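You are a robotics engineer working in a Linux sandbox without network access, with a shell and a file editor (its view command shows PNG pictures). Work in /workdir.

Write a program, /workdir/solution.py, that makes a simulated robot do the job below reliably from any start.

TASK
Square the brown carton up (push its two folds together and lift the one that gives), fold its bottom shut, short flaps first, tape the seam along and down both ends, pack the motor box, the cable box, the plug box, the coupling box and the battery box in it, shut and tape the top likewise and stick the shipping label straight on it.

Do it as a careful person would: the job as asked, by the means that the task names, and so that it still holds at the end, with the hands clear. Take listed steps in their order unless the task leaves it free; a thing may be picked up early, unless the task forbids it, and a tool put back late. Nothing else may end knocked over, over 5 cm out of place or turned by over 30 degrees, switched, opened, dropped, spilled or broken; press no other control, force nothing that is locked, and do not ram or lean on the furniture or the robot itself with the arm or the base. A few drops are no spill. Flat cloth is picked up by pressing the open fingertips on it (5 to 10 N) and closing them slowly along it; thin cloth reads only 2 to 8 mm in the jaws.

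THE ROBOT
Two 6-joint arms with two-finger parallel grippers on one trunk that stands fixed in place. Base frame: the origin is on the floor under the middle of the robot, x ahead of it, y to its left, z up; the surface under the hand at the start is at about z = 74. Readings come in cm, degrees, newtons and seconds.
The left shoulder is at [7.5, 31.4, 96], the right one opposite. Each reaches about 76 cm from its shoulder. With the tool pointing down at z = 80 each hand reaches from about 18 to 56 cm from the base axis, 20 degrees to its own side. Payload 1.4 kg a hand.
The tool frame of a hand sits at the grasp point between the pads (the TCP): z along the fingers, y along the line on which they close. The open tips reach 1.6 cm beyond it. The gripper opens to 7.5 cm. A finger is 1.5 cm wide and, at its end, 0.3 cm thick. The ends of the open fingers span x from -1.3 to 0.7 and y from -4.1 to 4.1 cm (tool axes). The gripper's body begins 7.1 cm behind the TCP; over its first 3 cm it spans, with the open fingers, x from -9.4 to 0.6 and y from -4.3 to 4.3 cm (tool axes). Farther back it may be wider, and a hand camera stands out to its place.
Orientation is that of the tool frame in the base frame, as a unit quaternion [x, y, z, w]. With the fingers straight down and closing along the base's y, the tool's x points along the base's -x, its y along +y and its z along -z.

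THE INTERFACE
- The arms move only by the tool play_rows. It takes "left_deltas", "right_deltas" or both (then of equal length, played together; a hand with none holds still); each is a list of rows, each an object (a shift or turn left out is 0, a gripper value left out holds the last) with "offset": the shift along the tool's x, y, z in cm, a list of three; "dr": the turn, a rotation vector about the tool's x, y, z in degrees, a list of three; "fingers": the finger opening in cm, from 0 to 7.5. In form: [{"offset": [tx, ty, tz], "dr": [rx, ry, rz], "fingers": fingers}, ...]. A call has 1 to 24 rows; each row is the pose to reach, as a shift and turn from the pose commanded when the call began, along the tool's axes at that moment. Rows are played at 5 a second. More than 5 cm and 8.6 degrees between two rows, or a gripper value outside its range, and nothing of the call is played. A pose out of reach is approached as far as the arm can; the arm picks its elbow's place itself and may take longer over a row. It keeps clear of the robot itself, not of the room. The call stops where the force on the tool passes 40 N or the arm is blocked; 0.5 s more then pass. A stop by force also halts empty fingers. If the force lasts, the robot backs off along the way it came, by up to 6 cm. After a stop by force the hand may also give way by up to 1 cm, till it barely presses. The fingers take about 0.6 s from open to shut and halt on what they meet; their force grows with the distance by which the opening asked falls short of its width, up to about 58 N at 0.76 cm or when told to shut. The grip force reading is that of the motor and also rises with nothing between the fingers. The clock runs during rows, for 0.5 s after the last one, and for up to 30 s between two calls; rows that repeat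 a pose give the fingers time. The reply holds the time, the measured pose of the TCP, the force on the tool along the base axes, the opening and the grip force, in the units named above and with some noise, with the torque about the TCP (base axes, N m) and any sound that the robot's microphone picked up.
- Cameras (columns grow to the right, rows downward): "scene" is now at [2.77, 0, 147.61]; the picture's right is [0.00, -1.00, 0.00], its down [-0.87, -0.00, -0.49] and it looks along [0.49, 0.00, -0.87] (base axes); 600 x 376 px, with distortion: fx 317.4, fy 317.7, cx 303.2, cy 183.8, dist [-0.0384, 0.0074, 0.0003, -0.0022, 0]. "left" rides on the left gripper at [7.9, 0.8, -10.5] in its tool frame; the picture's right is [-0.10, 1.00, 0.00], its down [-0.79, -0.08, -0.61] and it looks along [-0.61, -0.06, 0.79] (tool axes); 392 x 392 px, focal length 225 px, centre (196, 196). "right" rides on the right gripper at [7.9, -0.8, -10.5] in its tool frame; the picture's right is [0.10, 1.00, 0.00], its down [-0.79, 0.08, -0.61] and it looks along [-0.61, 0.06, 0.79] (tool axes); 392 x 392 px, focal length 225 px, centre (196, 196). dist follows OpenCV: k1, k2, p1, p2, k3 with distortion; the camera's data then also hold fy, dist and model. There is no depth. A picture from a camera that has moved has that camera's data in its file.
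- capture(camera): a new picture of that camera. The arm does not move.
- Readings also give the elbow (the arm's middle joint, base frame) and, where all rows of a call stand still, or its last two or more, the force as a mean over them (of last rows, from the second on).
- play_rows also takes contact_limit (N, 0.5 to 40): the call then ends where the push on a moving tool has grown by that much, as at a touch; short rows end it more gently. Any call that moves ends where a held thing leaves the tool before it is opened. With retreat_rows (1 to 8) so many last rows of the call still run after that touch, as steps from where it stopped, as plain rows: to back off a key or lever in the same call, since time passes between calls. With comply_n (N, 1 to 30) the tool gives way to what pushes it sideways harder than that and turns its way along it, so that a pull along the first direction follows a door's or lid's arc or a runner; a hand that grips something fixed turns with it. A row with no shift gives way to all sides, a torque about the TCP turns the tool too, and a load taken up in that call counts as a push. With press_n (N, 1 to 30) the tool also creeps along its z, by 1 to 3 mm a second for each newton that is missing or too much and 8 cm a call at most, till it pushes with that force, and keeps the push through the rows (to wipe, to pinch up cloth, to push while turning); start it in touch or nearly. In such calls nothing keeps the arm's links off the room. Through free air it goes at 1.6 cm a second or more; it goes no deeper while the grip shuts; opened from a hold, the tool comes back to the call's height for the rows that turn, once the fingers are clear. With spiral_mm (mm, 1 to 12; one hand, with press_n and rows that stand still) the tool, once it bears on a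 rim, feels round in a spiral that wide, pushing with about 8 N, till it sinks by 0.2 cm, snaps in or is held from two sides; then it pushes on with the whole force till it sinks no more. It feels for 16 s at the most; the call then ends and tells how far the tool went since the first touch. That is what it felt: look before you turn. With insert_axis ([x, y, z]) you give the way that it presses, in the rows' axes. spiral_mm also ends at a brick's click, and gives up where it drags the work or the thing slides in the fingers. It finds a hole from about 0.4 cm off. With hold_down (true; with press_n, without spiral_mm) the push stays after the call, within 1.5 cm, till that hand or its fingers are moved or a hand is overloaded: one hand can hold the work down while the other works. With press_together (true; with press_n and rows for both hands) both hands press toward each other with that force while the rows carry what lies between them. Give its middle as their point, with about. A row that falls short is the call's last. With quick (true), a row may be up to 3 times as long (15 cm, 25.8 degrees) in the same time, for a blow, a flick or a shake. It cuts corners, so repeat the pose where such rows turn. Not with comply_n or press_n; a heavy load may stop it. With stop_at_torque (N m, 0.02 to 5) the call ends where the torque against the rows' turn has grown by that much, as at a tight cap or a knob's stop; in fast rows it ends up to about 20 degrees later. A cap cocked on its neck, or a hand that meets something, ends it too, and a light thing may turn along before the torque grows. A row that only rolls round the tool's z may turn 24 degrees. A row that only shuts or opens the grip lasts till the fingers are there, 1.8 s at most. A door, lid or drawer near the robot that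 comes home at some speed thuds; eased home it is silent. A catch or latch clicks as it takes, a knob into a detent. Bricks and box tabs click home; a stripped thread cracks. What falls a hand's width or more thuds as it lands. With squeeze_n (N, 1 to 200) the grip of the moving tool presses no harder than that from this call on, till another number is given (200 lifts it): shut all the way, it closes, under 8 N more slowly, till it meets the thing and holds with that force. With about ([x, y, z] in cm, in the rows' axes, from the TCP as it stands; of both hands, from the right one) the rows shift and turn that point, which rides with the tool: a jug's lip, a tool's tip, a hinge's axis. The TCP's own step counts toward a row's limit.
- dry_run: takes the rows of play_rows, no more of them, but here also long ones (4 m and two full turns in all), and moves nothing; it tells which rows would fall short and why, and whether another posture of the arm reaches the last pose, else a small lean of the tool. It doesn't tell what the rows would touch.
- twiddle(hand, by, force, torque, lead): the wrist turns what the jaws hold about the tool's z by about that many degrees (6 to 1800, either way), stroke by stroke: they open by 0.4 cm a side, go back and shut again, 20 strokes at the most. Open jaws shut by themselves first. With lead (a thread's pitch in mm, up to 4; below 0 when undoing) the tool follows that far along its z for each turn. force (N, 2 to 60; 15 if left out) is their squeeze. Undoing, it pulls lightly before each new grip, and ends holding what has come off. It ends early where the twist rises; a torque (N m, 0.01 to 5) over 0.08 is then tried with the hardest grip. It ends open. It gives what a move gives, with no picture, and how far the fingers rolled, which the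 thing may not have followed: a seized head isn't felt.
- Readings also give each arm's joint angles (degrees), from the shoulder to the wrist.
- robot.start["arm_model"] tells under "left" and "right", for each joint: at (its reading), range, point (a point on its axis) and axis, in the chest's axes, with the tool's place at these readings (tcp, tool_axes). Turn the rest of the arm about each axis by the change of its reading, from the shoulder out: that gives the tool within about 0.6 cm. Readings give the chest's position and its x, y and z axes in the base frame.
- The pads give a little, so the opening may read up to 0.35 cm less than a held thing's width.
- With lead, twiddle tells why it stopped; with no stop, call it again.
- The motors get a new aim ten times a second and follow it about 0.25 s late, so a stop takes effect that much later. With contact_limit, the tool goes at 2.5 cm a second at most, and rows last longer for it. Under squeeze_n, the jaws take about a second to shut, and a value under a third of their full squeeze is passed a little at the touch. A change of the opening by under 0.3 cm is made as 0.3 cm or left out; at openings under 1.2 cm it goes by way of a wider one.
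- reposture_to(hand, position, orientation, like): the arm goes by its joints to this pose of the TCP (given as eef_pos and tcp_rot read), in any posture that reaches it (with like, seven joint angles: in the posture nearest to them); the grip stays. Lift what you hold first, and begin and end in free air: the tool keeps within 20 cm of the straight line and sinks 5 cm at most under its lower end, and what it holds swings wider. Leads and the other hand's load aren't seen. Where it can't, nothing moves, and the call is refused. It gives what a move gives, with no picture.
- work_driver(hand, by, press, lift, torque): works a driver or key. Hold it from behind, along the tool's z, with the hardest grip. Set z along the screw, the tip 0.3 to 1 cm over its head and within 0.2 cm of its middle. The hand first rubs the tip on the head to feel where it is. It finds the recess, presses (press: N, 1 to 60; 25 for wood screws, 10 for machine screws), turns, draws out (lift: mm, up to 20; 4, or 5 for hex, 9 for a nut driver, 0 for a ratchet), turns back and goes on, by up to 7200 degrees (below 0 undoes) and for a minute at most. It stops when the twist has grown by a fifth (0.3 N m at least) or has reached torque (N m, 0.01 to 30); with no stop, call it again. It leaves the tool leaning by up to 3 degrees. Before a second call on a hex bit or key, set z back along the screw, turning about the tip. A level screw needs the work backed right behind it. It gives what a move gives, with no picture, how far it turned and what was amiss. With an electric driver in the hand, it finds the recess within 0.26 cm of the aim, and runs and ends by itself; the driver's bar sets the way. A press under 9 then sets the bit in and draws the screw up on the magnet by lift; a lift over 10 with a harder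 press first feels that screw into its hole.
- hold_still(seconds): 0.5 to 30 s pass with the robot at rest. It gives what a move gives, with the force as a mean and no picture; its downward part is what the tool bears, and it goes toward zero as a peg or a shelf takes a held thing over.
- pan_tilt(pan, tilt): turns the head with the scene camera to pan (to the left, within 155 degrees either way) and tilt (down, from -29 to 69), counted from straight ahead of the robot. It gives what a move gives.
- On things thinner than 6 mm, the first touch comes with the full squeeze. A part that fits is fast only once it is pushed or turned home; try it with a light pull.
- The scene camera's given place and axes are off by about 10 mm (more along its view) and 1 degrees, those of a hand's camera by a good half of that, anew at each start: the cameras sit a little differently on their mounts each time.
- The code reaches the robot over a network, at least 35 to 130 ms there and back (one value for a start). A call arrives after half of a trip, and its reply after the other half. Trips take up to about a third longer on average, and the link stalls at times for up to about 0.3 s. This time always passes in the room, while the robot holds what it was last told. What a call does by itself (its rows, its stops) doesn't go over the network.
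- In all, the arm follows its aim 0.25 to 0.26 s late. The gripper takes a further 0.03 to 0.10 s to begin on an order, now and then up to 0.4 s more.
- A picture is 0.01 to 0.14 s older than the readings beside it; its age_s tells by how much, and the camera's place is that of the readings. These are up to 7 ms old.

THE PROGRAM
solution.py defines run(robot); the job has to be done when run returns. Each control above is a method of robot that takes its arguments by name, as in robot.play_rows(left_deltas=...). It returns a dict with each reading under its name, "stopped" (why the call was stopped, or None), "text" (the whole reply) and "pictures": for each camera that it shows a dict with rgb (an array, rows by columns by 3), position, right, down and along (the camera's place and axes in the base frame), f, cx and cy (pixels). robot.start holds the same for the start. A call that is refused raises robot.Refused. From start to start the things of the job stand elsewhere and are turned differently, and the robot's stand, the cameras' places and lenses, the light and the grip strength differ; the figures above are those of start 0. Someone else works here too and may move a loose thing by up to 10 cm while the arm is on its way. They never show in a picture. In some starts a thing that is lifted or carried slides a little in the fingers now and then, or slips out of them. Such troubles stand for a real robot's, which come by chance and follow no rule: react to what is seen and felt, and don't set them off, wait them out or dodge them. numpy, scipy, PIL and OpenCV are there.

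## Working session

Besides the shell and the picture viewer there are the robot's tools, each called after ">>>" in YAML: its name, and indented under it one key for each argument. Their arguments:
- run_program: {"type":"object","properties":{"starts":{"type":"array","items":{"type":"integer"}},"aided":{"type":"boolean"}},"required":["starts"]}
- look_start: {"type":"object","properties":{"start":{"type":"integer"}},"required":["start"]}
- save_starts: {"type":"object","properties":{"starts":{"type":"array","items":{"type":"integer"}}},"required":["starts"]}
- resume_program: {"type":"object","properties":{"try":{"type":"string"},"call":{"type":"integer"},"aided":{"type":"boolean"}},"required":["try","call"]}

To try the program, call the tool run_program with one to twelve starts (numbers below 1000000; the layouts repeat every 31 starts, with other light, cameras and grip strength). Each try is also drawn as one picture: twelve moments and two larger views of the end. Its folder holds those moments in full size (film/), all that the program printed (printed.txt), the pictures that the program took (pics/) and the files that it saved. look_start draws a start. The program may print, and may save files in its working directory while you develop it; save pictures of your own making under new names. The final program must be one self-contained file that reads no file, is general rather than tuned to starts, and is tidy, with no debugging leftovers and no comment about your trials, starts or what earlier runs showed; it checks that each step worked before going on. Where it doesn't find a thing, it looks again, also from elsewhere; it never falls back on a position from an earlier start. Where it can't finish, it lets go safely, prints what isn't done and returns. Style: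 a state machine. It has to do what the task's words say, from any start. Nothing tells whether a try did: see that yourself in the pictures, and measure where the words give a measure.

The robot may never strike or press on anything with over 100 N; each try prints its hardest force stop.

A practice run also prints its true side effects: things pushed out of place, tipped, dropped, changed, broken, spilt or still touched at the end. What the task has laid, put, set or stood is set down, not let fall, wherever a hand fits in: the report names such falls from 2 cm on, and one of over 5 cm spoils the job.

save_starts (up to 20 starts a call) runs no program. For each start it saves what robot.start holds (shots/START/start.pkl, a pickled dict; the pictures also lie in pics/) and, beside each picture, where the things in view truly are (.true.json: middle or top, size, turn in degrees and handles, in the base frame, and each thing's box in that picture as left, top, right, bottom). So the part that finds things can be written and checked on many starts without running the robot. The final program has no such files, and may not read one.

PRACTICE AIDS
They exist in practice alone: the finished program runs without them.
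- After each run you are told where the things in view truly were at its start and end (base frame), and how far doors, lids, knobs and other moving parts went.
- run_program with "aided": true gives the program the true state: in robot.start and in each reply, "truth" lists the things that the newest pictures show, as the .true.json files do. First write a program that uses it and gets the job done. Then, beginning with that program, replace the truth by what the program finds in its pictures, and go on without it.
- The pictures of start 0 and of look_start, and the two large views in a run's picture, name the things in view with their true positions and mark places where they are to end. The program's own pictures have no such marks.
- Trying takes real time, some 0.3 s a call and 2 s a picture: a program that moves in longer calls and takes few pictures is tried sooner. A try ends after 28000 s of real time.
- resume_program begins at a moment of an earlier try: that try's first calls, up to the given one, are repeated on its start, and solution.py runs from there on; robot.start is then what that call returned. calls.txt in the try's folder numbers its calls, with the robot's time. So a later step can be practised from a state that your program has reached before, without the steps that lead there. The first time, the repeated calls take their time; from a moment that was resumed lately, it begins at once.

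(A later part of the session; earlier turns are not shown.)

```bash
cd /workdir; sed -n 262,376p new/job.py
```

```text
        bench.confirm("left", name)
        path = [bench.place[name] @ inv(before) @ T for T in path]
        rig.follow({"left": path[1:2]})
        rig.settle("left")
        rig.follow({"left": path[2:]}, step=1, push={"left": [-3 * Z] * (len(path) - 3) + [NONE]})
        bench.note(name, goal)

    # Making the carton

    def squaring(self):
        """Poses and pushes for the hands that open the carton and bend it past square, and the carton's place after them."""
        x, y, yaw, corner = self.bench.carton
        F = flat(x, y, yaw)
        keys = [key for key in self.SQUARING if key[0] > corner + 5 or key[0] > 90]
        keys = [(corner if corner > 10 else 0, 4, 0, *keys[0][3:5], 46, 0)] + keys

        def plan(along, shift, pitch):
            poses, pushes = {h: [] for h in HANDS}, {h: [] for h in HANDS}
            for angle, force, share, depth, rise, *leans in keys:
                r = 17 - depth * (angle > 90)
                points = (vec(along, 12.3 - rise * cos(angle), 0.1 + rise * sin(angle)),
                          vec(along, -11.8 - r * cos(angle) - 0.15 * depth, max(r * sin(angle) - depth * (angle <= 90) - 0.3, 0.1)))
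                for h, p, lean in zip(HANDS, points, leans):
                    poses[h].append(F @ tip(p - share * shift * Y, turn(Y, -pitch) @ tool(vec(0, -SIDE[h] * sin(lean), -cos(lean)), -X)))
                    pushes[h].append(F[:3, :3] @ unit(points[1] - points[0]) * SIDE[h] * force - 2 * Z * (p[2] < 0.2))
            for h in HANDS:
                out = F[:3, 1] * SIDE[h]
                poses[h] = [pose(1.6 * out + z * Z) @ poses[h][0] for z in (5, 1.2, 0)] + poses[h] + [pose(7 * out + 2 * Z) @ poses[h][-1]]
                pushes[h] = [NONE, NONE, -1.5 * Z] + pushes[h] + [NONE]
            return poses, pushes
        options = []
        for along, shift in itertools.product((0, -3, 3), (0, 5, 10)):
            plans = [(*plan(along, shift, pitch), 0.3 * abs(pitch)) for pitch in (0, 10, -10, 20, -20, 30)]
            rated = {h: max(((self.rig.rate(h, poses[h], 0, ["carton", "gun", *BOXES]) - cost, poses[h], pushes[h]) for poses, pushes, cost in plans),
                            key=first) for h in HANDS}
            place = apply(F, -shift * Y)
            options.append((min(r[0] for r in rated.values()) - abs(along) - 0.5 * abs(place[1]), rated, (*place[:2], yaw)))
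        _, rated, place = max(options, key=first)
        return {h: rated[h][1] for h in HANDS}, {h: rated[h][2] for h in HANDS}, place

    def square(self):
        """Push the folds together, lift the right one, and bend the walls past square so that they stay."""
        bench, rig = self.bench, self.rig
        bench.look("carton")
        poses, pushes, place = self.squaring()

        def go(part, step=1.2):
            """Gives the distance between the fingertips."""
            rig.follow({h: poses[h][part] for h in HANDS}, step=step, deg=4, push={h: pushes[h][part] for h in HANDS}, most_give=22)
            return np.linalg.norm(apply(rig.now["left"], TIP) - apply(rig.now["right"], TIP))
        bench.approach({h: poses[h][0] for h in HANDS}, dict.fromkeys(HANDS, 0))
        go(slice(1, 2))
        rig.settle(*HANDS)
        span = go(slice(2, 4), 0.3)
        if bench.carton[3] < 10:
            if span - go(slice(4, 10), 0.7) < 1.3:
                go(slice(4, 1, -1))
                raise Trouble("its folds do not give")
            go(slice(10, -3))
        else:
            go(slice(4, -3))
        rig.wait(3)
        go(slice(-3, None))
        bench.note_carton((*place, 87))
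        bench.look("carton")
        if not 78 < bench.carton[3] < 102:
            raise Trouble("its corners stand at %.0f degrees" % bench.carton[3])
        return "turn_over"

    def clamping(self, half, stations, cant=0.0):
        """Poses and pushes that lead the carton between the backs of two fingers, and how well the arms can take them.

        A station gives the point midway between the fingers, the direction of the left one from there, and their spin about that line.
        Canted, each finger touches with one corner of its tip, so that the carton is free to swing. A steeper finger would slip."""
        start, stop = stations[0], stations[-1]
        weight = sum(WEIGHT[name] for name in self.packed)
        squeeze, lift = 8 + 0.4 * weight, 0.45 * weight
        keys = ([(start[0] + 3 * Z, *start[1:], 3, 0, 0), (*start, 1.5, 0, 0), (*start, 0, 0, 0), (*start, 0, squeeze, 0)]
                + [(*station, 0, squeeze, lift) for station in stations[1:-1]] + [(*stop, 0, squeeze, 0), (*stop, 0.3, 0, 0), (*stop, 4, 0, 0)])

        def way(h, angle):
            poses, pushes = [], []
            for p, line, spin, clear, inward, upward in keys:
                out = SIDE[h] * line
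                R = turn(line, angle + spin) @ tool(np.cross(line, Z) * cos(31) - out * sin(31), -Z - cant * out)
                poses.append(tip(p + out * (half + clear) - 0.55 * np.sign(cant) * R[:, 0], R))
                pushes.append(upward * Z - inward * out)
            return self.rig.rate(h, poses, 0, ["carton", *self.packed]), poses, pushes
        ways = {h: max((way(h, angle) for angle in range(0, 160, 5)), key=first) for h in HANDS}
        return min(w[0] for w in ways.values()), ways

    def clamp(self, rate, ways):
        rig = self.rig
        if rate < -15:
            raise Trouble("the hands cannot get at the carton's sides")
        self.bench.approach({h: ways[h][1][0] for h in HANDS}, dict.fromkeys(HANDS, 0))
        rig.follow({h: ways[h][1][1:2] for h in HANDS})
        rig.settle(*HANDS)
        for part, step in ((slice(2, 6), 0.5), (slice(6, -2), 0.6), (slice(-2, None), 1.5)):
            rig.follow({h: ways[h][1][part] for h in HANDS}, step=step, deg=2, push={h: ways[h][2][part] for h in HANDS})
            rig.wait(1.5)

    def swing(self, half, start, stop, foot, ahead):
        """Lift the carton off its middle, so that its weight swings it over, and tip it down over the edge that hangs lowest.

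        start and stop are stations. That edge ends foot behind the point held; it is first put down farther ahead than that."""
        way, height = np.cross(stop[1], Z), stop[0][2] - TABLE
        arc = [stop[0] + way * (ahead - foot + foot * cos(t) - height * sin(t)) + Z * (foot * sin(t) + height * (cos(t) - 1) + 0.1)
               for t in np.linspace(bearing((height, foot)) - 3, 0, 6)]
        top = vec(*stop[0][:2], TABLE + 21.5)
        rise = [(start[0] * (1 - t) + top * t, *start[1:]) for t in (0, 0.5, 1)]
        self.clamp(*self.clamping(half, rise + [(p, *stop[1:]) for p in [vec(*arc[0][:2], top[2]), *arc, stop[0]]], 0.2))

    def move_carton(self, place):
        """Bring the standing carton to its place, held by its long or its short walls as the arms can, and give its frame."""
```

```bash
cd /workdir; cat new/rig.py
```

```text
class Rig:
    """The robot's arms, driven by true poses in the base frame.

    The joints are soft, so each command leads its goal by what friction, the load and the wanted push will take."""
    STIFFNESS = np.radians([80, 80, 80, 10, 10, 10])
    FRICTION, DRAG = vec(0.47, 0.33, 0.42, 0.9, 0.9, 0.9), vec(0.14, 0.14, 0.15, 0.6, 0.6, 0.6)
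    SAG = vec(0, 0.08, 0.3, 0, 0, 0)
    FLEX, PLAY = vec(0, 0.08, 0.1, 0.35, 0.35, 0.3), vec(0.15, 0.1, 0.03, 0.08, 0.12, 0.05)
    ZEROED = vec(0, 17, 80, 82, 90, 0)
    PARKED = vec(-50, 0, 110, 60, 90, 0)

    def __init__(self, robot):
        self.robot = robot
        chest = np.array(robot.start["chest position"], float)
        self.ideal, self.arm = ({h: Arm(robot.start["arm_model"][h], chest) for h in HANDS} for _ in range(2))
        self.room = Room(self.arm)
        self.bias, self.slack, self.trim = ({h: np.zeros(6) for h in HANDS} for _ in range(3))
        self.push = {h: NONE for h in HANDS}
        self.point = {h: TIP for h in HANDS}
        self.load = {h: (0.0, NONE) for h in HANDS}
        self.motors, self.angles, self.now, self.opening = {}, {}, {}, {}
        self.read(robot.start)
        self.goal, self.sent = dict(self.angles), dict(self.motors)
        self.unsure = set(HANDS)

    def read(self, reply):
        for h in HANDS:
            if h + "_joint angles" in reply:
                self.motors[h] = np.array(reply[h + "_joint angles"], float)[Arm.USED] + self.bias[h]
                self.angles[h] = self.motors[h] + self.give(h, self.motors[h])
                self.now[h] = self.arm[h].fk(self.angles[h])
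                self.opening[h] = reply[h + "_opening"]
        return reply

    def shift(self, hand, bias):
        """Where the arm's foot lies for these errors of its joints, given that the tool is read right in the posture of its zeroing."""
        return (self.ideal[hand].fk(self.ZEROED) - self.ideal[hand].fk(self.ZEROED + bias))[:3, 3]

    def correct(self, hand, bias, shift):
        """From now on take the joints to lie this far from their readings, and the arm's foot this far from its model's."""
        arm, change = self.arm[hand], bias - self.bias[hand]
        arm.lo, arm.hi, arm.base = arm.lo + change, arm.hi + change, self.ideal[hand].base + shift
        for angles in (self.bias, self.motors, self.angles, self.goal, self.sent):
            angles[hand] = angles[hand] + change
        self.now[hand] = arm.fk(self.angles[hand])

    def aimed(self, hand):
        return self.arm[hand].fk(self.goal[hand])

    def lag(self, hand):
        """How far the hand's working point is from its goal."""
        return apply(self.now[hand], self.point[hand]) - apply(self.aimed(hand), self.point[hand])

    def carry(self, hand, balls=(), weight=0.0, centre=NONE, point=TIP):
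        """Take note of what the hand holds, in the tool's axes; by default, nothing."""
        self.room.held[hand] = np.reshape(balls, (-1, 4))
        self.load[hand], self.point[hand] = (weight, centre), point

    def burden(self, hand, q):
        """The joint torques that bear the load."""
        arm, (weight, centre) = self.arm[hand], self.load[hand]
        return arm.torques(q, apply(arm.fk(q), centre), weight * Z)

    def weight(self, hand, q):
        """The joint torques that bear the arm itself and the load."""
        arm = self.arm[hand]
        own = arm.torques(q, apply(arm.fk(q), (-2, 0, -11)), 7.5 * Z) + arm.torques(q, arm.joints(q)[1:3].mean(0), 18 * Z) * (0, 1, 1, 0, 0, 0)
        return own + self.burden(hand, q)

    def give(self, hand, q):
        """How far the links lie from the motors' angles: they bend under the weight and trail by their play."""
        return -self.FLEX * self.weight(hand, q) - self.PLAY * self.slack[hand]

    def lead(self, hand, q, push, most_give=9.0):
        """The joint command that holds the arm at q while it pushes with this force, or with as much as the joints are let to give."""
        arm = self.arm[hand]
        torque = arm.torques(q, apply(arm.fk(q), self.point[hand]), push)
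        torque /= max(1, np.abs(torque / self.STIFFNESS).max() / most_give)
        friction = (self.FRICTION + self.DRAG * np.abs(torque + self.weight(hand, q))) * self.slack[hand]
        ahead = (torque + self.burden(hand, q)) / self.STIFFNESS + friction - self.SAG - self.give(hand, q) + self.trim[hand]
        q = np.clip(q + ahead, arm.lo + 0.5, arm.hi - 0.5)
        straight = max(0, 4 - arm.bend + self.bias[hand][2] - q[2])
        return q + straight * vec(0, -0.5, 1, -0.5, 0, 0)

    def play(self, commands, fingers=None, **options):
        """Send joint commands as rows, with rows put between where a step is too long."""
        def told(h, q):
            return self.ideal[h].fk(q - self.bias[h])
        rows = {h: [self.sent[h]] for h in commands}
        for ends in zip(*commands.values()):
            steps = [gap(told(h, rows[h][-1]), told(h, q)) for h, q in zip(commands, ends)]
            n = max(1, math.ceil(max(max(d / 4.6, a / 8.0) for d, a in steps)))
            for h, q in zip(commands, ends):
                rows[h] += list(np.linspace(rows[h][-1], q, n + 1)[1:])
        for i in range(1, len(next(iter(rows.values()))), 24):
            deltas = {}
            for h, path in rows.items():
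                steps = [inv(told(h, self.sent[h])) @ told(h, q) for q in path[i:i + 24]]
                grip = {"fingers": float(min(fingers[h], 7.5))} if fingers and h in fingers else {}
                deltas[h + "_deltas"] = [dict(grip, offset=D[:3, 3].tolist(), dr=rotvec(D[:3, :3]).tolist()) for D in steps]
            try:
                reply = self.read(self.robot.play_rows(**deltas, **options))
                why = reply["stopped"] or next(("%s: %s" % item for item in reply.items() if "out of reach" in item[0]), None)
            except self.robot.Refused as refusal:
                why = str(refusal)
            for h, path in rows.items():
                self.sent[h] = path[i:i + 24][-1]
                if why:
                    self.sent[h], self.goal[h] = self.motors[h], self.angles[h]
                    self.slack[h], self.trim[h], self.push[h] = np.zeros(6), np.zeros(6), NONE
                    self.unsure.add(h)
            if why:
                raise Trouble("a move was cut short (%s)" % why)

    def run(self, angles, pushes=None, fingers=None, most_give=9.0):
        """Lead the arms through these joint angles, one row each."""
        commands = {h: [] for h in angles}
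        for h, path in angles.items():
            for i, q in enumerate(path):
                self.slack[h] = np.clip(self.slack[h] + (q - self.goal[h]) / 0.25, -1, 1)
                self.trim[h] = self.trim[h] * np.exp(-np.abs(q - self.goal[h]) / 3)
                self.goal[h], self.push[h] = q, pushes[h][i] if pushes else NONE
                commands[h].append(self.lead(h, q, self.push[h], most_give))
        self.play(commands, fingers)

    def solve(self, hand, T):
        q, margin = self.arm[hand].ik(T)
        if margin < -4:
            raise Trouble("the %s hand cannot reach %s" % (hand, T[:3, 3].round()))
        return q

    def follow(self, paths, step=1.5, deg=5.0, push=None, fingers=None, **options):
        """Go straight through way poses, the hands in time with each other. push gives a force for all poses or for each."""
        angles, pushes = {h: [] for h in paths}, {h: [] for h in paths}
        last = {h: (self.aimed(h), self.push[h]) for h in paths}
        for i in range(len(next(iter(paths.values())))):
            ends = {h: (paths[h][i], np.broadcast_to(push[h], (len(paths[h]), 3))[i] if push else NONE) for h in paths}
            sizes = [(*gap(last[h][0], ends[h][0]), np.linalg.norm(ends[h][1] - last[h][1])) for h in paths]
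            n = max(1, math.ceil(max(max(d / step, a / deg, f / 3) for d, a, f in sizes) - 1e-6))
            for h, t in itertools.product(paths, np.arange(1, n + 1) / n):
                angles[h].append(self.solve(h, blend(last[h][0], ends[h][0], t)))
                pushes[h].append(last[h][1] * (1 - t) + ends[h][1] * t)
            last = ends
        self.run(angles, pushes, fingers, **options)

    def press(self, forces):
        """Change the push of the hands where they are."""
        self.follow({h: [self.aimed(h)] for h in forces}, push=forces)

    def gauge(self, hand, opening, skip=(), alone=True):
        other = OTHER[hand]
        return self.room.gauge(hand, opening, None if alone else self.room.balls(other, self.goal[other], self.opening[other]), skip)

    def rate(self, hand, poses, opening=0.0, skip=()):
        """How well the arm can take these poses: 24 when far from its joints' limits and 2 cm clear of things, below 0 if it cannot."""
        Q = []
        margin = 20
        for T in poses:
            q, spare = self.arm[hand].ik(T)
            Q.append(q)
            margin = min(margin, spare)
            if margin < 0:
                return margin - 100
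        gaps = self.gauge(hand, opening, skip)(np.array(Q))
        clear = 10 * min(gaps[:, 2:].min(), gaps[..., 1:].min(), 2)
        return min(margin, clear) * (1 + max(margin, clear) / 100)

    def travel(self, goals, fingers=None):
        """Bring the hands to these poses or joint angles by clear ways, together where they keep apart."""
        goals = {h: g if g.ndim == 1 else self.solve(h, g) for h, g in goals.items()}
        rows = {}
        for h, q in goals.items():
            gaps = self.gauge(h, max(self.opening[h], (fingers or {}).get(h, 0)), alone=len(goals) == 2)
            rows[h] = self.pace(h, self.room.way(h, self.goal[h], q, gaps))
        if len(rows) == 2:
            n = max(len(r) for r in rows.values())
            rows = {h: np.vstack([r] + [r[-1]] * (n - len(r))) for h, r in rows.items()}
            apart = self.apart(rows["left"], rows["right"])
            if apart.min() < min(4, apart[0] - 0.5, apart[-1] - 0.5):
                for h in HANDS if self.apart(rows["left"][0], goals["right"]).min() < 4 else HANDS[::-1]:
                    self.travel({h: goals[h]}, fingers)
                return
        self.run(rows, fingers=fingers)

    def apart(self, left, right, opening=7.5):
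        """The gap between the arms, for each pair of their sets of angles."""
        left, right = np.broadcast_arrays(left, right)
        return self.room.gauge("left", opening, self.room.balls("right", right, opening))(left)[..., -1].min(1)

    def pace(self, hand, corners):
        """Rows along a way that start and stop gently."""
        Q = np.vstack([corners[0]] + [self.room.line(a, b, 1.0)[1:] for a, b in zip(corners, corners[1:])])
        _, tcp, R = self.arm[hand].frames(Q)
        turned = np.degrees(Rot.from_matrix(R[:-1].transpose(0, 2, 1) @ R[1:]).magnitude())
        along = np.append(0, np.cumsum(np.maximum(np.linalg.norm(np.diff(tcp, axis=0), axis=1) / 3.8, turned / 6.5) + 1e-6))
        n = math.ceil(along[-1]) + 2
        speed = np.minimum(np.minimum(np.arange(n) + 1, n - np.arange(n)) / 3, 1)
        return np.column_stack([np.interp(np.cumsum(speed) / speed.sum() * along[-1], along, q) for q in Q.T])

    def settle(self, *hands):
        """In free air, take out what is left between the goal and the pose reached."""
        for _ in range(3):
            commands = {}
            for h in (h for h in hands if np.linalg.norm(self.lag(h)) > 0.2):
                error = self.goal[h] - self.angles[h]
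                behind, past = error * self.slack[h] >= 0, (error * self.slack[h] < 0) & (np.abs(error) > 0.3)
                self.trim[h] = self.trim[h] + np.where(behind | past, error, 0) * 0.8
                self.slack[h] = np.where(past, -np.sign(self.slack[h]), self.slack[h])
                commands[h] = [self.lead(h, self.goal[h], self.push[h])] * 2
            if commands:
                self.play(commands)

    def reach(self, goals, fingers=None):
        self.travel(goals, fingers)
        self.settle(*goals)

    def grip(self, hand, opening, rows=3, **options):
        """The arm is told to move by a hair: told to stand still as it lets go, the robot would drop the command's lead."""
        self.play({hand: [self.sent[hand] + 0.02] * rows}, {hand: opening}, **options)

    def wait(self, seconds):
        self.read(self.robot.hold_still(seconds=seconds))

    def park(self, *hands):
        """Put the arms aside, out of the head's view. There a command that has got out of step is set anew."""
        goals = {h: self.PARKED for h in hands or HANDS if np.abs(self.goal[h] - self.PARKED).max() > 1}
        if goals:
            self.travel(goals)
        for h in self.unsure.intersection(hands or HANDS):
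            q = self.sent[h] - self.bias[h]
            T = self.ideal[h].fk(q)
            self.read(self.robot.reposture_to(hand=h, position=T[:3, 3].tolist(), orientation=Rot.from_matrix(T[:3, :3]).as_quat().tolist(),
                                              like=np.insert(q, 2, 0).tolist()))
            self.unsure.remove(h)

    def back_off(self, hand):
        """Stop pushing and move up and away from whatever the hand is near."""
        gaps = self.gauge(hand, self.opening[hand], alone=False)
        self.goal[hand] = self.angles[hand]
        steps = [2 * unit(d) for d in itertools.product((-1, 0, 1), (-1, 0, 1), (0, 1)) if any(d)]
        path = [self.now[hand]]
        for _ in range(10):
            poses = [pose(step) @ path[-1] for step in steps]
            Q, margins = zip(*(self.arm[hand].ik(T) for T in poses))
            crowding = np.maximum(3 - gaps(np.array(Q)), 0).max(1).sum(1)
            best = int(np.argmin(crowding - 0.3 * np.array(steps)[:, 2] + 100 * (np.array(margins) < 0)))
            if margins[best] < 0 or not crowding.any():
                break
            path.append(poses[best])
            if not crowding[best]:
                break
        self.follow({hand: path})
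```

```bash
cd /workdir; cat new/bench.py new/model.py
```

```text
class Bench:
    """Keeps track of the things on the table, picks them up and sets them down."""
    LOOKOUTS = {"left": ((35, 35), (55, 35), (60, 12), (30, 12)), "right": ((38, -38), (62, -35), (50, -12))}

    def __init__(self, robot):
        self.rig = Rig(robot)
        self.eyes = Eyes(self.rig)
        self.room = self.rig.room
        self.place, self.seen = {}, []
        self.hold = None
        self.stance, self.carton = "lying", None

    def blocks(self, name, T):
        return [block(T, self.eyes.size[name])] if name in BOXES else gun_blocks(T) if name == "gun" else feeder_blocks(T)

    def note(self, name, T):
        self.place[name] = T
        self.room.things[name] = self.blocks(name, T)

    def shape(self, values):
        return lying_blocks(values) if self.stance == "lying" else standing_blocks(values, self.stance)

    def note_carton(self, values, stance=None):
        self.stance, self.carton = stance or self.stance, vec(*values)
        self.room.things["carton"] = self.shape(self.carton)

    def note_flaps(self, **angles):
        self.note_carton([*self.carton[:4]] + [angles.get(flap, now) for flap, now in zip(FLAPS, self.carton[4:])])

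    def frame(self):
        return lying(*self.carton) if self.stance == "lying" else standing(self.carton, self.stance)

    def spot(self, pic, name, anywhere=True):
        """Look for a thing in the picture, first where it was, and note it if it is there."""
        if name == "carton":
            spread, angles = ((3, 3, 8, 20), (85, 45, 5)) if self.stance == "lying" else ((3, 3, 8, 2) + (8,) * 4, (self.carton[3],))
            values = self.eyes.carton(pic, self.shape, self.carton, spread, angles * anywhere)
            if values is not None:
                self.note_carton(values)
            return values is not None
        T = self.eyes.thing(pic, name, self.place[name]) if name in self.place else None
        if T is None and anywhere:
            T = self.eyes.thing(pic, name, taken=self.room.blocks(("table", "trunk", "unknown", name)))
        if T is not None:
            self.note(name, T)
        return T is not None

    def look(self, *names):
        """Look over the table with the arms aside. What the head misses of the things named, a hand looks for."""
        self.rig.park()
        pic = self.eyes.capture("scene")
        self.seen = [name for name in dict.fromkeys(("carton", *names, *self.place)) if self.spot(pic, name)]
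        for name in (name for name in names if name not in self.seen):
            hand = "right" if name in ("gun", "label") else "left"
            last = self.frame() if name == "carton" else self.place.get(name)
            targets = ([] if last is None else [last[:2, 3]]) + list(self.LOOKOUTS[hand])
            views = (pic for p in targets for pic in self.eyes.views(hand, vec(*p, TABLE + 3), 2))
            if not any(self.spot(pic, name) for pic in views):
                raise Trouble("the %s is not to be seen" % name)
        return self.frame()

    def approach(self, goals, fingers):
        """Bring the hands near the carton, and see that it is still where it was."""
        before = self.carton
        self.rig.reach(goals, fingers)
        if not self.spot(self.eyes.capture("scene"), "carton", False) or gap(flat(*before[:3]), flat(*self.carton[:3]))[0] > 1:
            raise Trouble("the carton is no longer where it was")
        self.note_carton(before)

    def confirm(self, hand, name):
        """The pose of a thing as a hand sees it from near by; it must still be about where it was."""
        before = self.place[name]
        if not self.spot(self.eyes.capture(hand), name) or np.any(np.array(gap(before, self.place[name])) > (2, 15)):
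            raise Trouble("the %s is no longer where it was" % name)
        return self.place[name]

    def pick(self, hand, name, grip, width, squeeze, way=None):
        """Grip a thing after a close look. grip is the tool's pose in the thing's frame, way the shift from which it comes in."""
        rig = self.rig
        way = -7 * grip[:3, 2] if way is None else way
        opening = min(width + 3.3, 7.5) if width else 5.5
        rig.reach({hand: self.place[name] @ pose(way) @ grip}, {hand: opening})
        T = self.confirm(hand, name)
        rig.follow({hand: [T @ pose(0.55 * way) @ grip]})
        rig.settle(hand)
        rig.follow({hand: [T @ grip]}, step=1)
        rig.grip(hand, 0, 6, squeeze_n=squeeze)
        if abs(rig.opening[hand] + 0.1 - width) > 0.55:
            rig.grip(hand, opening)
            rig.follow({hand: [T @ pose(way) @ grip]})
            raise Trouble("the fingers have missed the %s" % name)
        if width:
            del self.room.things[name]
            self.carry(hand, name, grip, self.place.pop(name))
            rig.follow({hand: [up(T @ grip, 0.8), up(T @ pose(0.3 * way) @ grip, 3)]}, step=1)

    def carry(self, hand, name, grip, source):
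        self.hold = (hand, name, grip, source)
        balls, centre, point = (GUN_BALLS, 2.5 * X, ROLLER) if name == "gun" else (box_balls(self.eyes.size[name]), NONE, NONE)
        B = inv(grip)
        self.rig.carry(hand, placed(B, balls), WEIGHT[name], apply(B, centre), apply(B, point))

    def regauge(self, most):
        """See how the thing sits in the fingers now, and give that grip. It may have moved by most (cm, degrees)."""
        hand, name, grip, source = self.hold
        seen = self.eyes.held(hand, name, grip)
        if seen is not None:
            self.carry(hand, name, seen, source)
            if np.any(np.array(gap(grip, seen)) > most):
                raise Trouble("the %s has slid in the fingers" % name)
        return self.hold[2]

    def lower(self, T):
        """Set the held thing down at T, from just above, and open the fingers a little."""
        rig = self.rig
        hand, name, grip, _ = self.hold
        rig.follow({hand: [up(T @ grip, 1.2)]}, step=1)
        rig.settle(hand)
        rig.follow({hand: [T @ grip]}, step=0.4)
        rig.carry(hand)
        rig.press({hand: -Z})
        self.hold = None
        rig.grip(hand, rig.opening[hand] + 0.9)

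    def put(self, T):
        """Set the held thing down on the table."""
        rig = self.rig
        hand, name, grip, _ = self.hold
        rig.travel({hand: up(T @ pose(-2 * grip[:3, 2]) @ grip, 3)})
        self.lower(T)
        self.note(name, T)
        rig.grip(hand, rig.opening[hand] + 1.5, 2)
        rig.follow({hand: [back(T @ grip, 6)]})

    def let_go(self):
        """After trouble: take the empty hands away, then set down what is held."""
        rig = self.rig
        empty = [h for h in HANDS if not self.hold or h != self.hold[0]]
        for h in empty:
            rig.carry(h)
            rig.grip(h, max(rig.opening[h], 1.5), 2)
            rig.back_off(h)
        if not self.hold:
            return rig.park()
        hand, name, _, source = self.hold
        rig.back_off(hand)
        with contextlib.suppress(Trouble):
            rig.park(*empty)
        if rig.opening[hand] > 1:
            self.put(source)
        self.hold = None
        self.note(name, source)
        self.let_go()


# The carton's frame lies at its middle, with x along the long walls. Flaps are listed in the order of FLAPS.
FLAPS = {"right": (-Y, 8.7, 5.05), "far": (X, 12.17, 4.65), "left": (Y, 8.7, 5.05), "near": (-X, 12.17, 4.65)}
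OPEN, SHUT = (0, 0, 0, 0), (90, 90, 90, 90)
MIDDLE = {"bottom up": TABLE + 13.55, "upright": TABLE + 5.25}
LID, FLOOR = 5.27, -4.45

# Size (along the fingers, across them, height) and colour, in the order of packing.
BOXES = {"motor": ((12.5, 5.2, 4.3), "white"), "cable": ((11.0, 5.5, 3.6), "orange tape"), "plug": ((7.0, 4.8, 3.2), "green"),
         "coupling": ((4.2, 5.2, 4.0), "blue"), "battery": ((3.4, 6.0, 2.6), "yellow")}
WEIGHT = {"motor": 4.6, "cable": 1.8, "plug": 0.85, "coupling": 0.75, "battery": 0.35, "gun": 4.5}

# The gun's frame: x from the handle to the nose, z along the roll's axle, which stands upright on the table.
GUN_HEIGHT = TABLE + 2.9
HUB, HANDLE, ROLLER = vec(3.62, 1.15, 0), vec(-8.72, -1.44, 0), vec(13.9, -4.65, 0)
GUN_BALLS = np.array([(*HUB, 6.0), (9.5, -2.5, 0, 3.2), (13.5, -4.2, 0, 3.2)] + [(x, -1.44, 0, 1.8) for x in (-4, -7.5, -11, -14)])

# The label's frame: x along it, away from the end that sticks out of the feeder.
LABEL, LABEL_HEIGHT = (11.4, 7.6, 0.02), TABLE + 7.5


def carton_blocks(C, corner, upper, lower):
    """The carton's walls and flaps. corner is the angle between two walls; a flap's angle is 90 when it is shut."""
    d, n = vec(-cos(corner), sin(corner), 0), vec(sin(corner), cos(corner), 0)
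    walls = ((-8.5 * d - 0.2 * Y, -Y, 24.0), (12 * X + 0.17 * n, n, 17.0), (8.5 * d + 0.2 * Y, Y, 24.0), (-12 * X - 0.17 * n, -n, 17.0))
    blocks = []
    for (middle, out, width), (_, _, hinge), angles in zip(walls, FLAPS.values(), zip(upper, lower)):
        along = vec(-out[1], out[0], 0)
        blocks.append(block(C @ pose(middle, np.array([out, along, Z]).T), (0.38, width, 2 * hinge)))
        for end, angle in zip((Z, -Z), angles):
            run, face = end * cos(angle) - out * sin(angle), out * cos(angle) + end * sin(angle)
            blocks.append(block(C @ pose(middle + end * hinge + 4.25 * run, np.array([face, along, run]).T), (0.38, width - 0.6, 8.5)))
    return blocks


def lying(x, y, yaw, corner):
    """The frame of a carton that lies on a long wall, whose middle is at x, y; its top points along yaw."""
    return flat(x, y, yaw) @ pose((0, -8.5 * cos(corner), 0.39 + 8.5 * sin(corner)), np.column_stack([Y, Z, X]))


def lying_blocks(values):
    return carton_blocks(lying(*values), values[3], OPEN, OPEN)


def standing(values, stance):
    return flat(*values[:3], MIDDLE[stance])


def standing_blocks(values, stance):
    """values: the carton's place and yaw, its corner angle and the angles of its upper flaps."""
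    return carton_blocks(standing(values, stance), values[3], values[4:], OPEN if stance == "bottom up" else SHUT)


def box_balls(size):
    a, b, h = vec(*size) / 2 - 1
    return np.array([(x, y, z, 1.3) for x in np.linspace(-a, a, 2 + int(a)) for y in (-b, b) for z in (-h, h)])


def box_pose(values, size):
    return flat(*values[:3], TABLE + size[2] / 2)


def gun_blocks(G):
    return [block(G @ pose(HUB), (10.8, 10.8, 5.8)), block(G @ pose(HANDLE), (12.6, 2.2, 3)), block(G @ pose((12, -3, 0)), (6.5, 5.5, 5.8))]


def disc(T, radius, height):
    """A disc, made of strips."""
    return [block(T @ flat(0, 0, angle, 0), (2 * radius * cos(5), 2 * radius * sin(5), height)) for angle in range(0, 180, 10)]


def red_parts(G):
    """The gun's handle and the face of its hub."""
    return [block(G @ pose(HANDLE), (12.4, 2.05, 2.6))] + disc(G @ pose(HUB + 2.45 * Z), 3.56, 0.1)


def feeder_blocks(L):
    return [block(L @ pose((2.7, 0, -3.8)), (11, 11.5, 7.5))]
```

```bash
cd /workdir; ./lg.sh 116_start32 square 200 | head -60; ls runs/116_start32 runs/116_start32/pics | head -60; cat lg.sh; cat exp/t9.py exp/t9b.py
```

```text
[127 t=205] square cpu18
   128s carton [32  8 25  1] e[-0.5  0.1 -0.1] -0 tilt0 th2  q0.99
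   !! call 134 stopped: stopped in row 10 (left hand): the force on the tool passed its limit at 40 N (the readings are from after the stop); the commanded pose is now the measured one
Could not square the carton up: a move was cut short (stopped in row 10 (left hand): the force on the tool passed its limit at 40 N (the readings are from after the stop); the commanded pose is now th
[142 t=229] square cpu20
   143s carton [31 10 24  1] e[-0.5  0.1 -0.1] -0 tilt0 th2  q0.99
Could not square the carton up: its folds do not give.
[159 t=262] square cpu22
   160s carton [30 10 24  2] e[-0.5  0.2 -0.1] -0 tilt0 th2  q0.99
   175s carton [28 15 25  2] e[-0.5  0.1  0.2] -0 tilt1 th2  q0.99
Could not square the carton up: its corners stand at 2 degrees.
[180 t=305] square cpu26
runs/116_start32:
calls.txt
film
film.png
log.txt
log3.pkl
moves.pkl
pics
printed.txt
sights.pkl
solution.py

runs/116_start32/pics:
000_left.json
000_left.png
000_right.json
000_right.png
000_scene.json
000_scene.png
008_scene.json
008_scene.png
012_left.json
012_left.png
015_left.json
015_left.png
019_left.json
019_left.png
023_left.json
023_left.png
028_left.json
028_left.png
032_left.json
032_left.png
037_left.json
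037_left.png
044_right.json
044_right.png
048_right.json
048_right.png
051_right.json
051_right.png
055_right.json
055_right.png
060_right.json
060_right.png
064_right.json
064_right.png
068_right.json
068_right.png
070_scene.json
070_scene.png
072_scene.json
072_scene.png
074_scene.json
074_scene.png
076_scene.json
076_scene.png
082_right.json
082_right.png
097_scene.json
#!/bin/bash
# lg.sh RUN [from-pattern]
grep -v "^   [0-9]*s \(moto\|cabl\|plug\|coup\|batt\|labe\|gun\)" runs/$1*/log.txt | sed -n "/${2:-.}/,\$p" | cut -c1-${3:-190}
_follow=Rig.follow
def follow(g,paths,**k):
    _follow(g,paths,**k)
    if k.get('most_give')==22:
        g.robot.capture(camera='left'); show(g,'th%.0f span %.1f'%(true_carton(g.robot.truth)[1],np.linalg.norm(apply(g.now["left"], TIP) - apply(g.now["right"], TIP))))
Rig.follow=follow
_follow=Rig.follow
def follow(g,paths,**k):
    if k.get('most_give')==22 and k['step']==0.7:
        for i in range(len(paths['left'])):
            _follow(g,{h:paths[h][i:i+1] for h in HANDS},**dict(k,push={h:k['push'][h][i:i+1] for h in HANDS}))
            g.robot.capture(camera='left'); show(g,'th%.0f lead %s'%(true_carton(g.robot.truth)[1],[(g.sent[h]-g.motors[h]).round() for h in HANDS]))
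    else: _follow(g,paths,**k)
Rig.follow=follow
```

View /workdir/runs/116_start32/film.png

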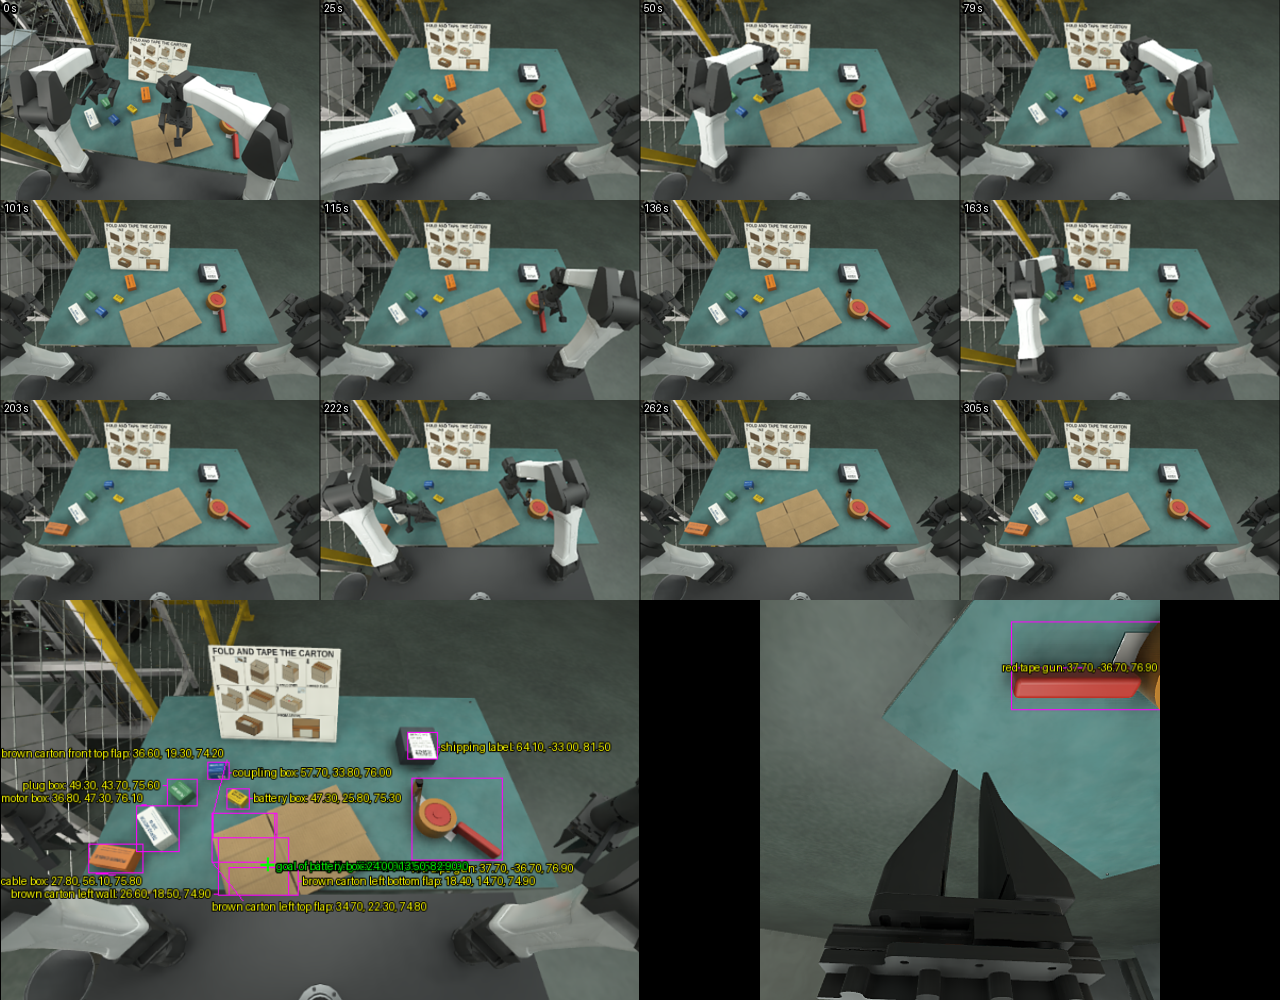

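```bash
cd /workdir; sed -n 126,182p runs/116_start32/calls.txt | cut -c1-200; cat mv.py; cat new/dev.py
```

```text
126 203.5 s capture
127 205.1 s hold_still
128 205.2 s capture
129 209.8 s play_rows
130 209.9 s capture
131 211.6 s play_rows
132 212.5 s play_rows
133 213.5 s play_rows
134 216.2 s play_rows
135 217.1 s play_rows
136 219.1 s play_rows
137 220.1 s play_rows
138 222.1 s play_rows
139 226.0 s play_rows
140 226.8 s reposture_to
141 227.7 s reposture_to
142 228.8 s hold_still
143 228.9 s capture
144 233.6 s play_rows
145 234.6 s play_rows
146 235.6 s play_rows
147 236.6 s play_rows
148 236.6 s capture
149 238.2 s play_rows
150 241.1 s play_rows
151 246.7 s play_rows
152 247.4 s play_rows
153 250.7 s play_rows
154 251.7 s play_rows
155 253.7 s play_rows
156 254.7 s play_rows
157 256.6 s play_rows
158 260.6 s play_rows
159 261.7 s hold_still
160 261.8 s capture
161 266.6 s play_rows
162 267.6 s play_rows
163 268.6 s play_rows
164 269.6 s play_rows
165 269.6 s capture
166 271.3 s play_rows
167 273.9 s play_rows
168 279.4 s play_rows
169 280.2 s play_rows
170 285.9 s play_rows
171 287.5 s play_rows
172 291.1 s hold_still
173 295.1 s play_rows
174 298.8 s play_rows
175 298.9 s capture
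176 301.2 s play_rows
177 302.0 s play_rows
178 303.0 s play_rows
179 303.8 s play_rows
180 304.9 s hold_still
import pickle,sys,glob,numpy as np
np.set_printoptions(precision=2,suppress=True,linewidth=170)
def load(r):
    out=[]
    for p in glob.glob('runs/%s*/moves.pkl'%r):
        with open(p,'rb') as f:
            while True:
                try: out.append(pickle.load(f))
                except EOFError: break
    return out
if __name__=='__main__':
    M=load(sys.argv[1])
    for h in ('left','right'):
        m=[x for x in M if x['h']==h and not np.any(x['push']) and x['load']==0]
        E=np.array([x['rows'][-1]-x['motors'] for x in m]); S=np.array([x['slack'] for x in m])
        print(h,len(m))
        for j in range(6):
            a,b=E[S[:,j]>0.99,j],E[S[:,j]<-0.99,j]
            print(j,'+',len(a),np.percentile(a,(10,30,50,70,90)),'-',len(b),np.percentile(b,(10,30,50,70,90)))


# ---- development only ----
import pickle, glob, io, time, traceback
np.set_printoptions(precision=1, suppress=True, linewidth=170)
import builtins
def print(*a, **k):
    s = ' '.join(str(x) for x in a)
    with open('log.txt', 'a') as f: f.write(s + '\n')
    if s[0] == '[': builtins.print(s.split(' cpu')[0].replace(' t=', '/')[1:].replace('] ', ' '), end='; ')
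    elif s[0] != ' ' or '!!' in s: builtins.print(s)
class Proxy:
    def __init__(s, robot):
        s._r, s.n, s.t, s.truth, s.last = robot, 0, robot.start.get('time_s', 0), {}, robot.start
    def __getattr__(s, k):
        f = getattr(s._r, k)
        if k in ('start', 'Refused'): return f
        def call(**a):
            try: r = f(**a)
            except s._r.Refused as e:
                print('   !! after call', s.n, k, 'refused:', str(e)[:200]); raise
            s.n += 1
            s.t = r.get('time_s', s.t)
            if 'left_force' in r: s.last = r
            if r.get('pictures'): s.truth = {t['name']: t for t in r.get('truth') or []}
            if r.get('stopped'): print('   !! call', s.n, 'stopped:', r['stopped'])
            if any('out of reach' in k for k in r): print('   !! call', s.n, 'short', {h: (vec(*r[h + '_joint angles']).round(), vec(*r[h + '_eef_pos'])) for h in HANDS if h + '_deltas' in a})
            h = str(r.get('heard', ''))
            if h.replace('rip', '').replace('snap', '').strip(', '): print('   !! call', s.n, 'heard', h[:80])
            return r
        return call
class Pick(pickle.Pickler):
    def persistent_id(s, o):
        if isinstance(o, Proxy): return 'robot'
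        if isinstance(o, type) and o.__name__ in ('Job', 'Bench', 'Rig', 'Room', 'Eyes', 'Arm'): return o.__name__
def dump(job):
    b = io.BytesIO(); Pick(b, 4).dump(job); return b.getvalue()
def undump(data, robot):
    class U(pickle.Unpickler):
        def persistent_load(s, k): return robot if k == 'robot' else globals()[k]
    return U(io.BytesIO(data)).load()
def key(r): return np.array([r['time_s'] / 3, *r['left_joint angles'], *r['right_joint angles']])
def checkpoint(job, tag):
    job.rig.wait(0.5); r = job.rig.robot
    with open('log3.pkl', 'ab') as f: pickle.dump((key(r.last), r.n, dump(job)), f)
    print('[%d t=%.0f] %s' % (r.n, r.t, tag), flush=True)
def restore(robot):
    best = (0.25, None)
    for p in sorted(glob.glob('/workdir/runs/*/log3.pkl'))[::-1][:40]:
        with open(p, 'rb') as f:
            while True:
                try: k, n, data = pickle.load(f)
                except EOFError: break
                d = np.abs(k - key(robot.start)).max()
                if d < best[0] - 1e-9: best = (d, n, data)
    robot.n = best[1]
    with open('log3.pkl', 'ab') as f: pickle.dump((key(robot.start), *best[1:]), f)
    return undump(best[2], robot)
def true_carton(T):
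    th = 90; B = 'brown carton '
    for s in ('left', 'right', 'back'):
        if B + s + ' wall' in T: th = T[B + s + ' wall']['now']; th = 180 - th if s == 'back' else th
    d, n = vec(-cos(th), sin(th), 0), vec(sin(th), cos(th), 0)
    a, b = [], []
    for s, w in {'front': -8.5 * d - 0.15 * Y, 'back': 8.5 * d + 0.15 * Y, 'left': 12 * X + 0.17 * n, 'right': -12 * X - 0.17 * n}.items():
        k = B + s + ' wall' if s != 'front' else B[:-1]
        if k in T: a.append(w); b.append(T[k]['centre'])
        for e, sg in (('top', 1), ('bottom', -1)):
            k = B + s + ' ' + e + ' flap'
            if k in T: a.append(w + Z * sg * (4.7 if s in ('left', 'right') else 5.1)); b.append(T[k]['pivot'])
    a, b = np.array(a), np.array(b, float)
    if len(a) < 3 or np.linalg.svd(a - a.mean(0))[1][1] < 1: return None, th
    R = Rot.align_vectors(b - b.mean(0), a - a.mean(0))[0].as_matrix()
    return pose(b.mean(0) - R @ a.mean(0), R), th
def diff(b, name):
    T = b.rig.robot.truth
    if name == 'carton':
        F, th = true_carton(T); C = b.frame(); s = 'carton %s' % b.carton.round(0).astype(int)
        if F is not None: s += ' e%s %.0f tilt%.0f th%.0f' % (C[:3, 3] - F[:3, 3], wrap(bearing(C[:3, 0]) - bearing(F[:3, 0]), 180), np.degrees(np.arccos(np.abs(F[2, :3]).max().clip(0, 1))), th)
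        return s + ' ' + ' '.join('%s%.0f' % (''.join(w[0] for w in n.split()[2:4]), t['now']) for n, t in sorted(T.items()) if n.endswith('flap') and abs(t['now']) > 4)
    t = T.get({'gun': 'red tape gun', 'label': 'shipping label'}.get(name, name + ' box')); P = b.place[name]
    s = '%s(%.0f %.0f %.0f)' % (name[:4], *P[:2, 3], bearing(P[:3, 0]))
    return s + ('e(%.1f %.1f %.1f %.0f)' % (*(P[:3, 3] - t['centre']), wrap(bearing(P[:3, 0]) - t['yaw'], 90)) if t else '')
SCORES = []; _match = match
def match(*a):
    r = _match(*a); SCORES.append(r[0]); return r
_spot = Bench.spot
def spot(b, pic, name, anywhere=True):
    ok = _spot(b, pic, name, anywhere); hand = pic.hand is not None
    s = (diff(b, name) if ok else name + ' UNSEEN') + ' q%.2f' % max(SCORES or [0]); SCORES.clear()
    last = globals().setdefault('LAST', {})
    now = (ok, hand, (b.carton[:3] if name == 'carton' else b.place[name][:2, 3]) if ok else 0)
    if name not in last or last[name][:2] != now[:2] or np.abs(last[name][2] - now[2]).max() > 0.5 or name == 'carton' and anywhere:
        print('   %d%s %s' % (b.rig.robot.n, 'H' if hand else 's', s))
    last[name] = now
    with open('sights.pkl', 'ab') as f: pickle.dump((b.rig.robot.n, name, ok, pic.T, b.stance, b.carton, dict(b.place)), f)
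    return ok
Bench.spot = spot
_held = Eyes.held
def held(e, hand, name, grip):
    g = _held(e, hand, name, grip)
    print('   %d held' % e.rig.robot.n, name, '-' if g is None else '%s %s' % ((inv(g) @ grip)[:3, 3], rotvec((inv(g) @ grip)[:3, :3])), 'q%.2f' % max(SCORES)); SCORES.clear()
    return g
Eyes.held = held
def show(g, tag='', hands=HANDS):
    print('   %d' % g.robot.n, tag, ' | '.join('%s %s lag%s F%s' % (h[0], apply(g.now[h], g.point[h]), g.lag(h), vec(*g.robot.last[h + '_force']).round()) for h in hands))
def run(robot):
    robot = Proxy(robot)
    job = restore(robot) if robot.t > 0 else Job(robot)
    globals().get('patch', lambda job: None)(job)
    step = Job.step
    class Stop(Exception): pass
    def stepped(job):
        checkpoint(job, job.state + ' cpu%.0f' % time.process_time())
        if job.state == STOP or sum(int(v) for v in job.failures.values()) >= before + MAXFAIL: raise Stop
        step(job)
    before = sum(int(v) for v in job.failures.values())
    Job.step = stepped
    try: job.run()
    except Stop: pass
_play = Rig.play
def play(g, commands, fingers=None, **o):
    _play(g, commands, fingers, **o)
    with open('moves.pkl', 'ab') as f:
        for h, c in commands.items(): pickle.dump(dict(n=g.robot.n, h=h, rows=np.array(c), motors=g.motors[h], goal=g.goal[h], angles=g.angles[h], slack=g.slack[h], trim=g.trim[h], push=g.push[h], load=g.load[h][0], lag=g.lag(h), F=g.robot.last[h + '_force']), f)
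Rig.play = play
_taped = Eyes.taped
def taped(e, pic, points, across):
    blue = sample(pic.tint[..., 1], pic.project(points[:, None] + np.outer((-5.5, 5.5, -1.2, 0, 1.2), across)))
    print('   %d taped' % e.rig.robot.n, (100 * (blue[:, :2].min(1) - blue[:, 2:].min(1))).round())
    return _taped(e, pic, points, across)
Eyes.taped = taped
```

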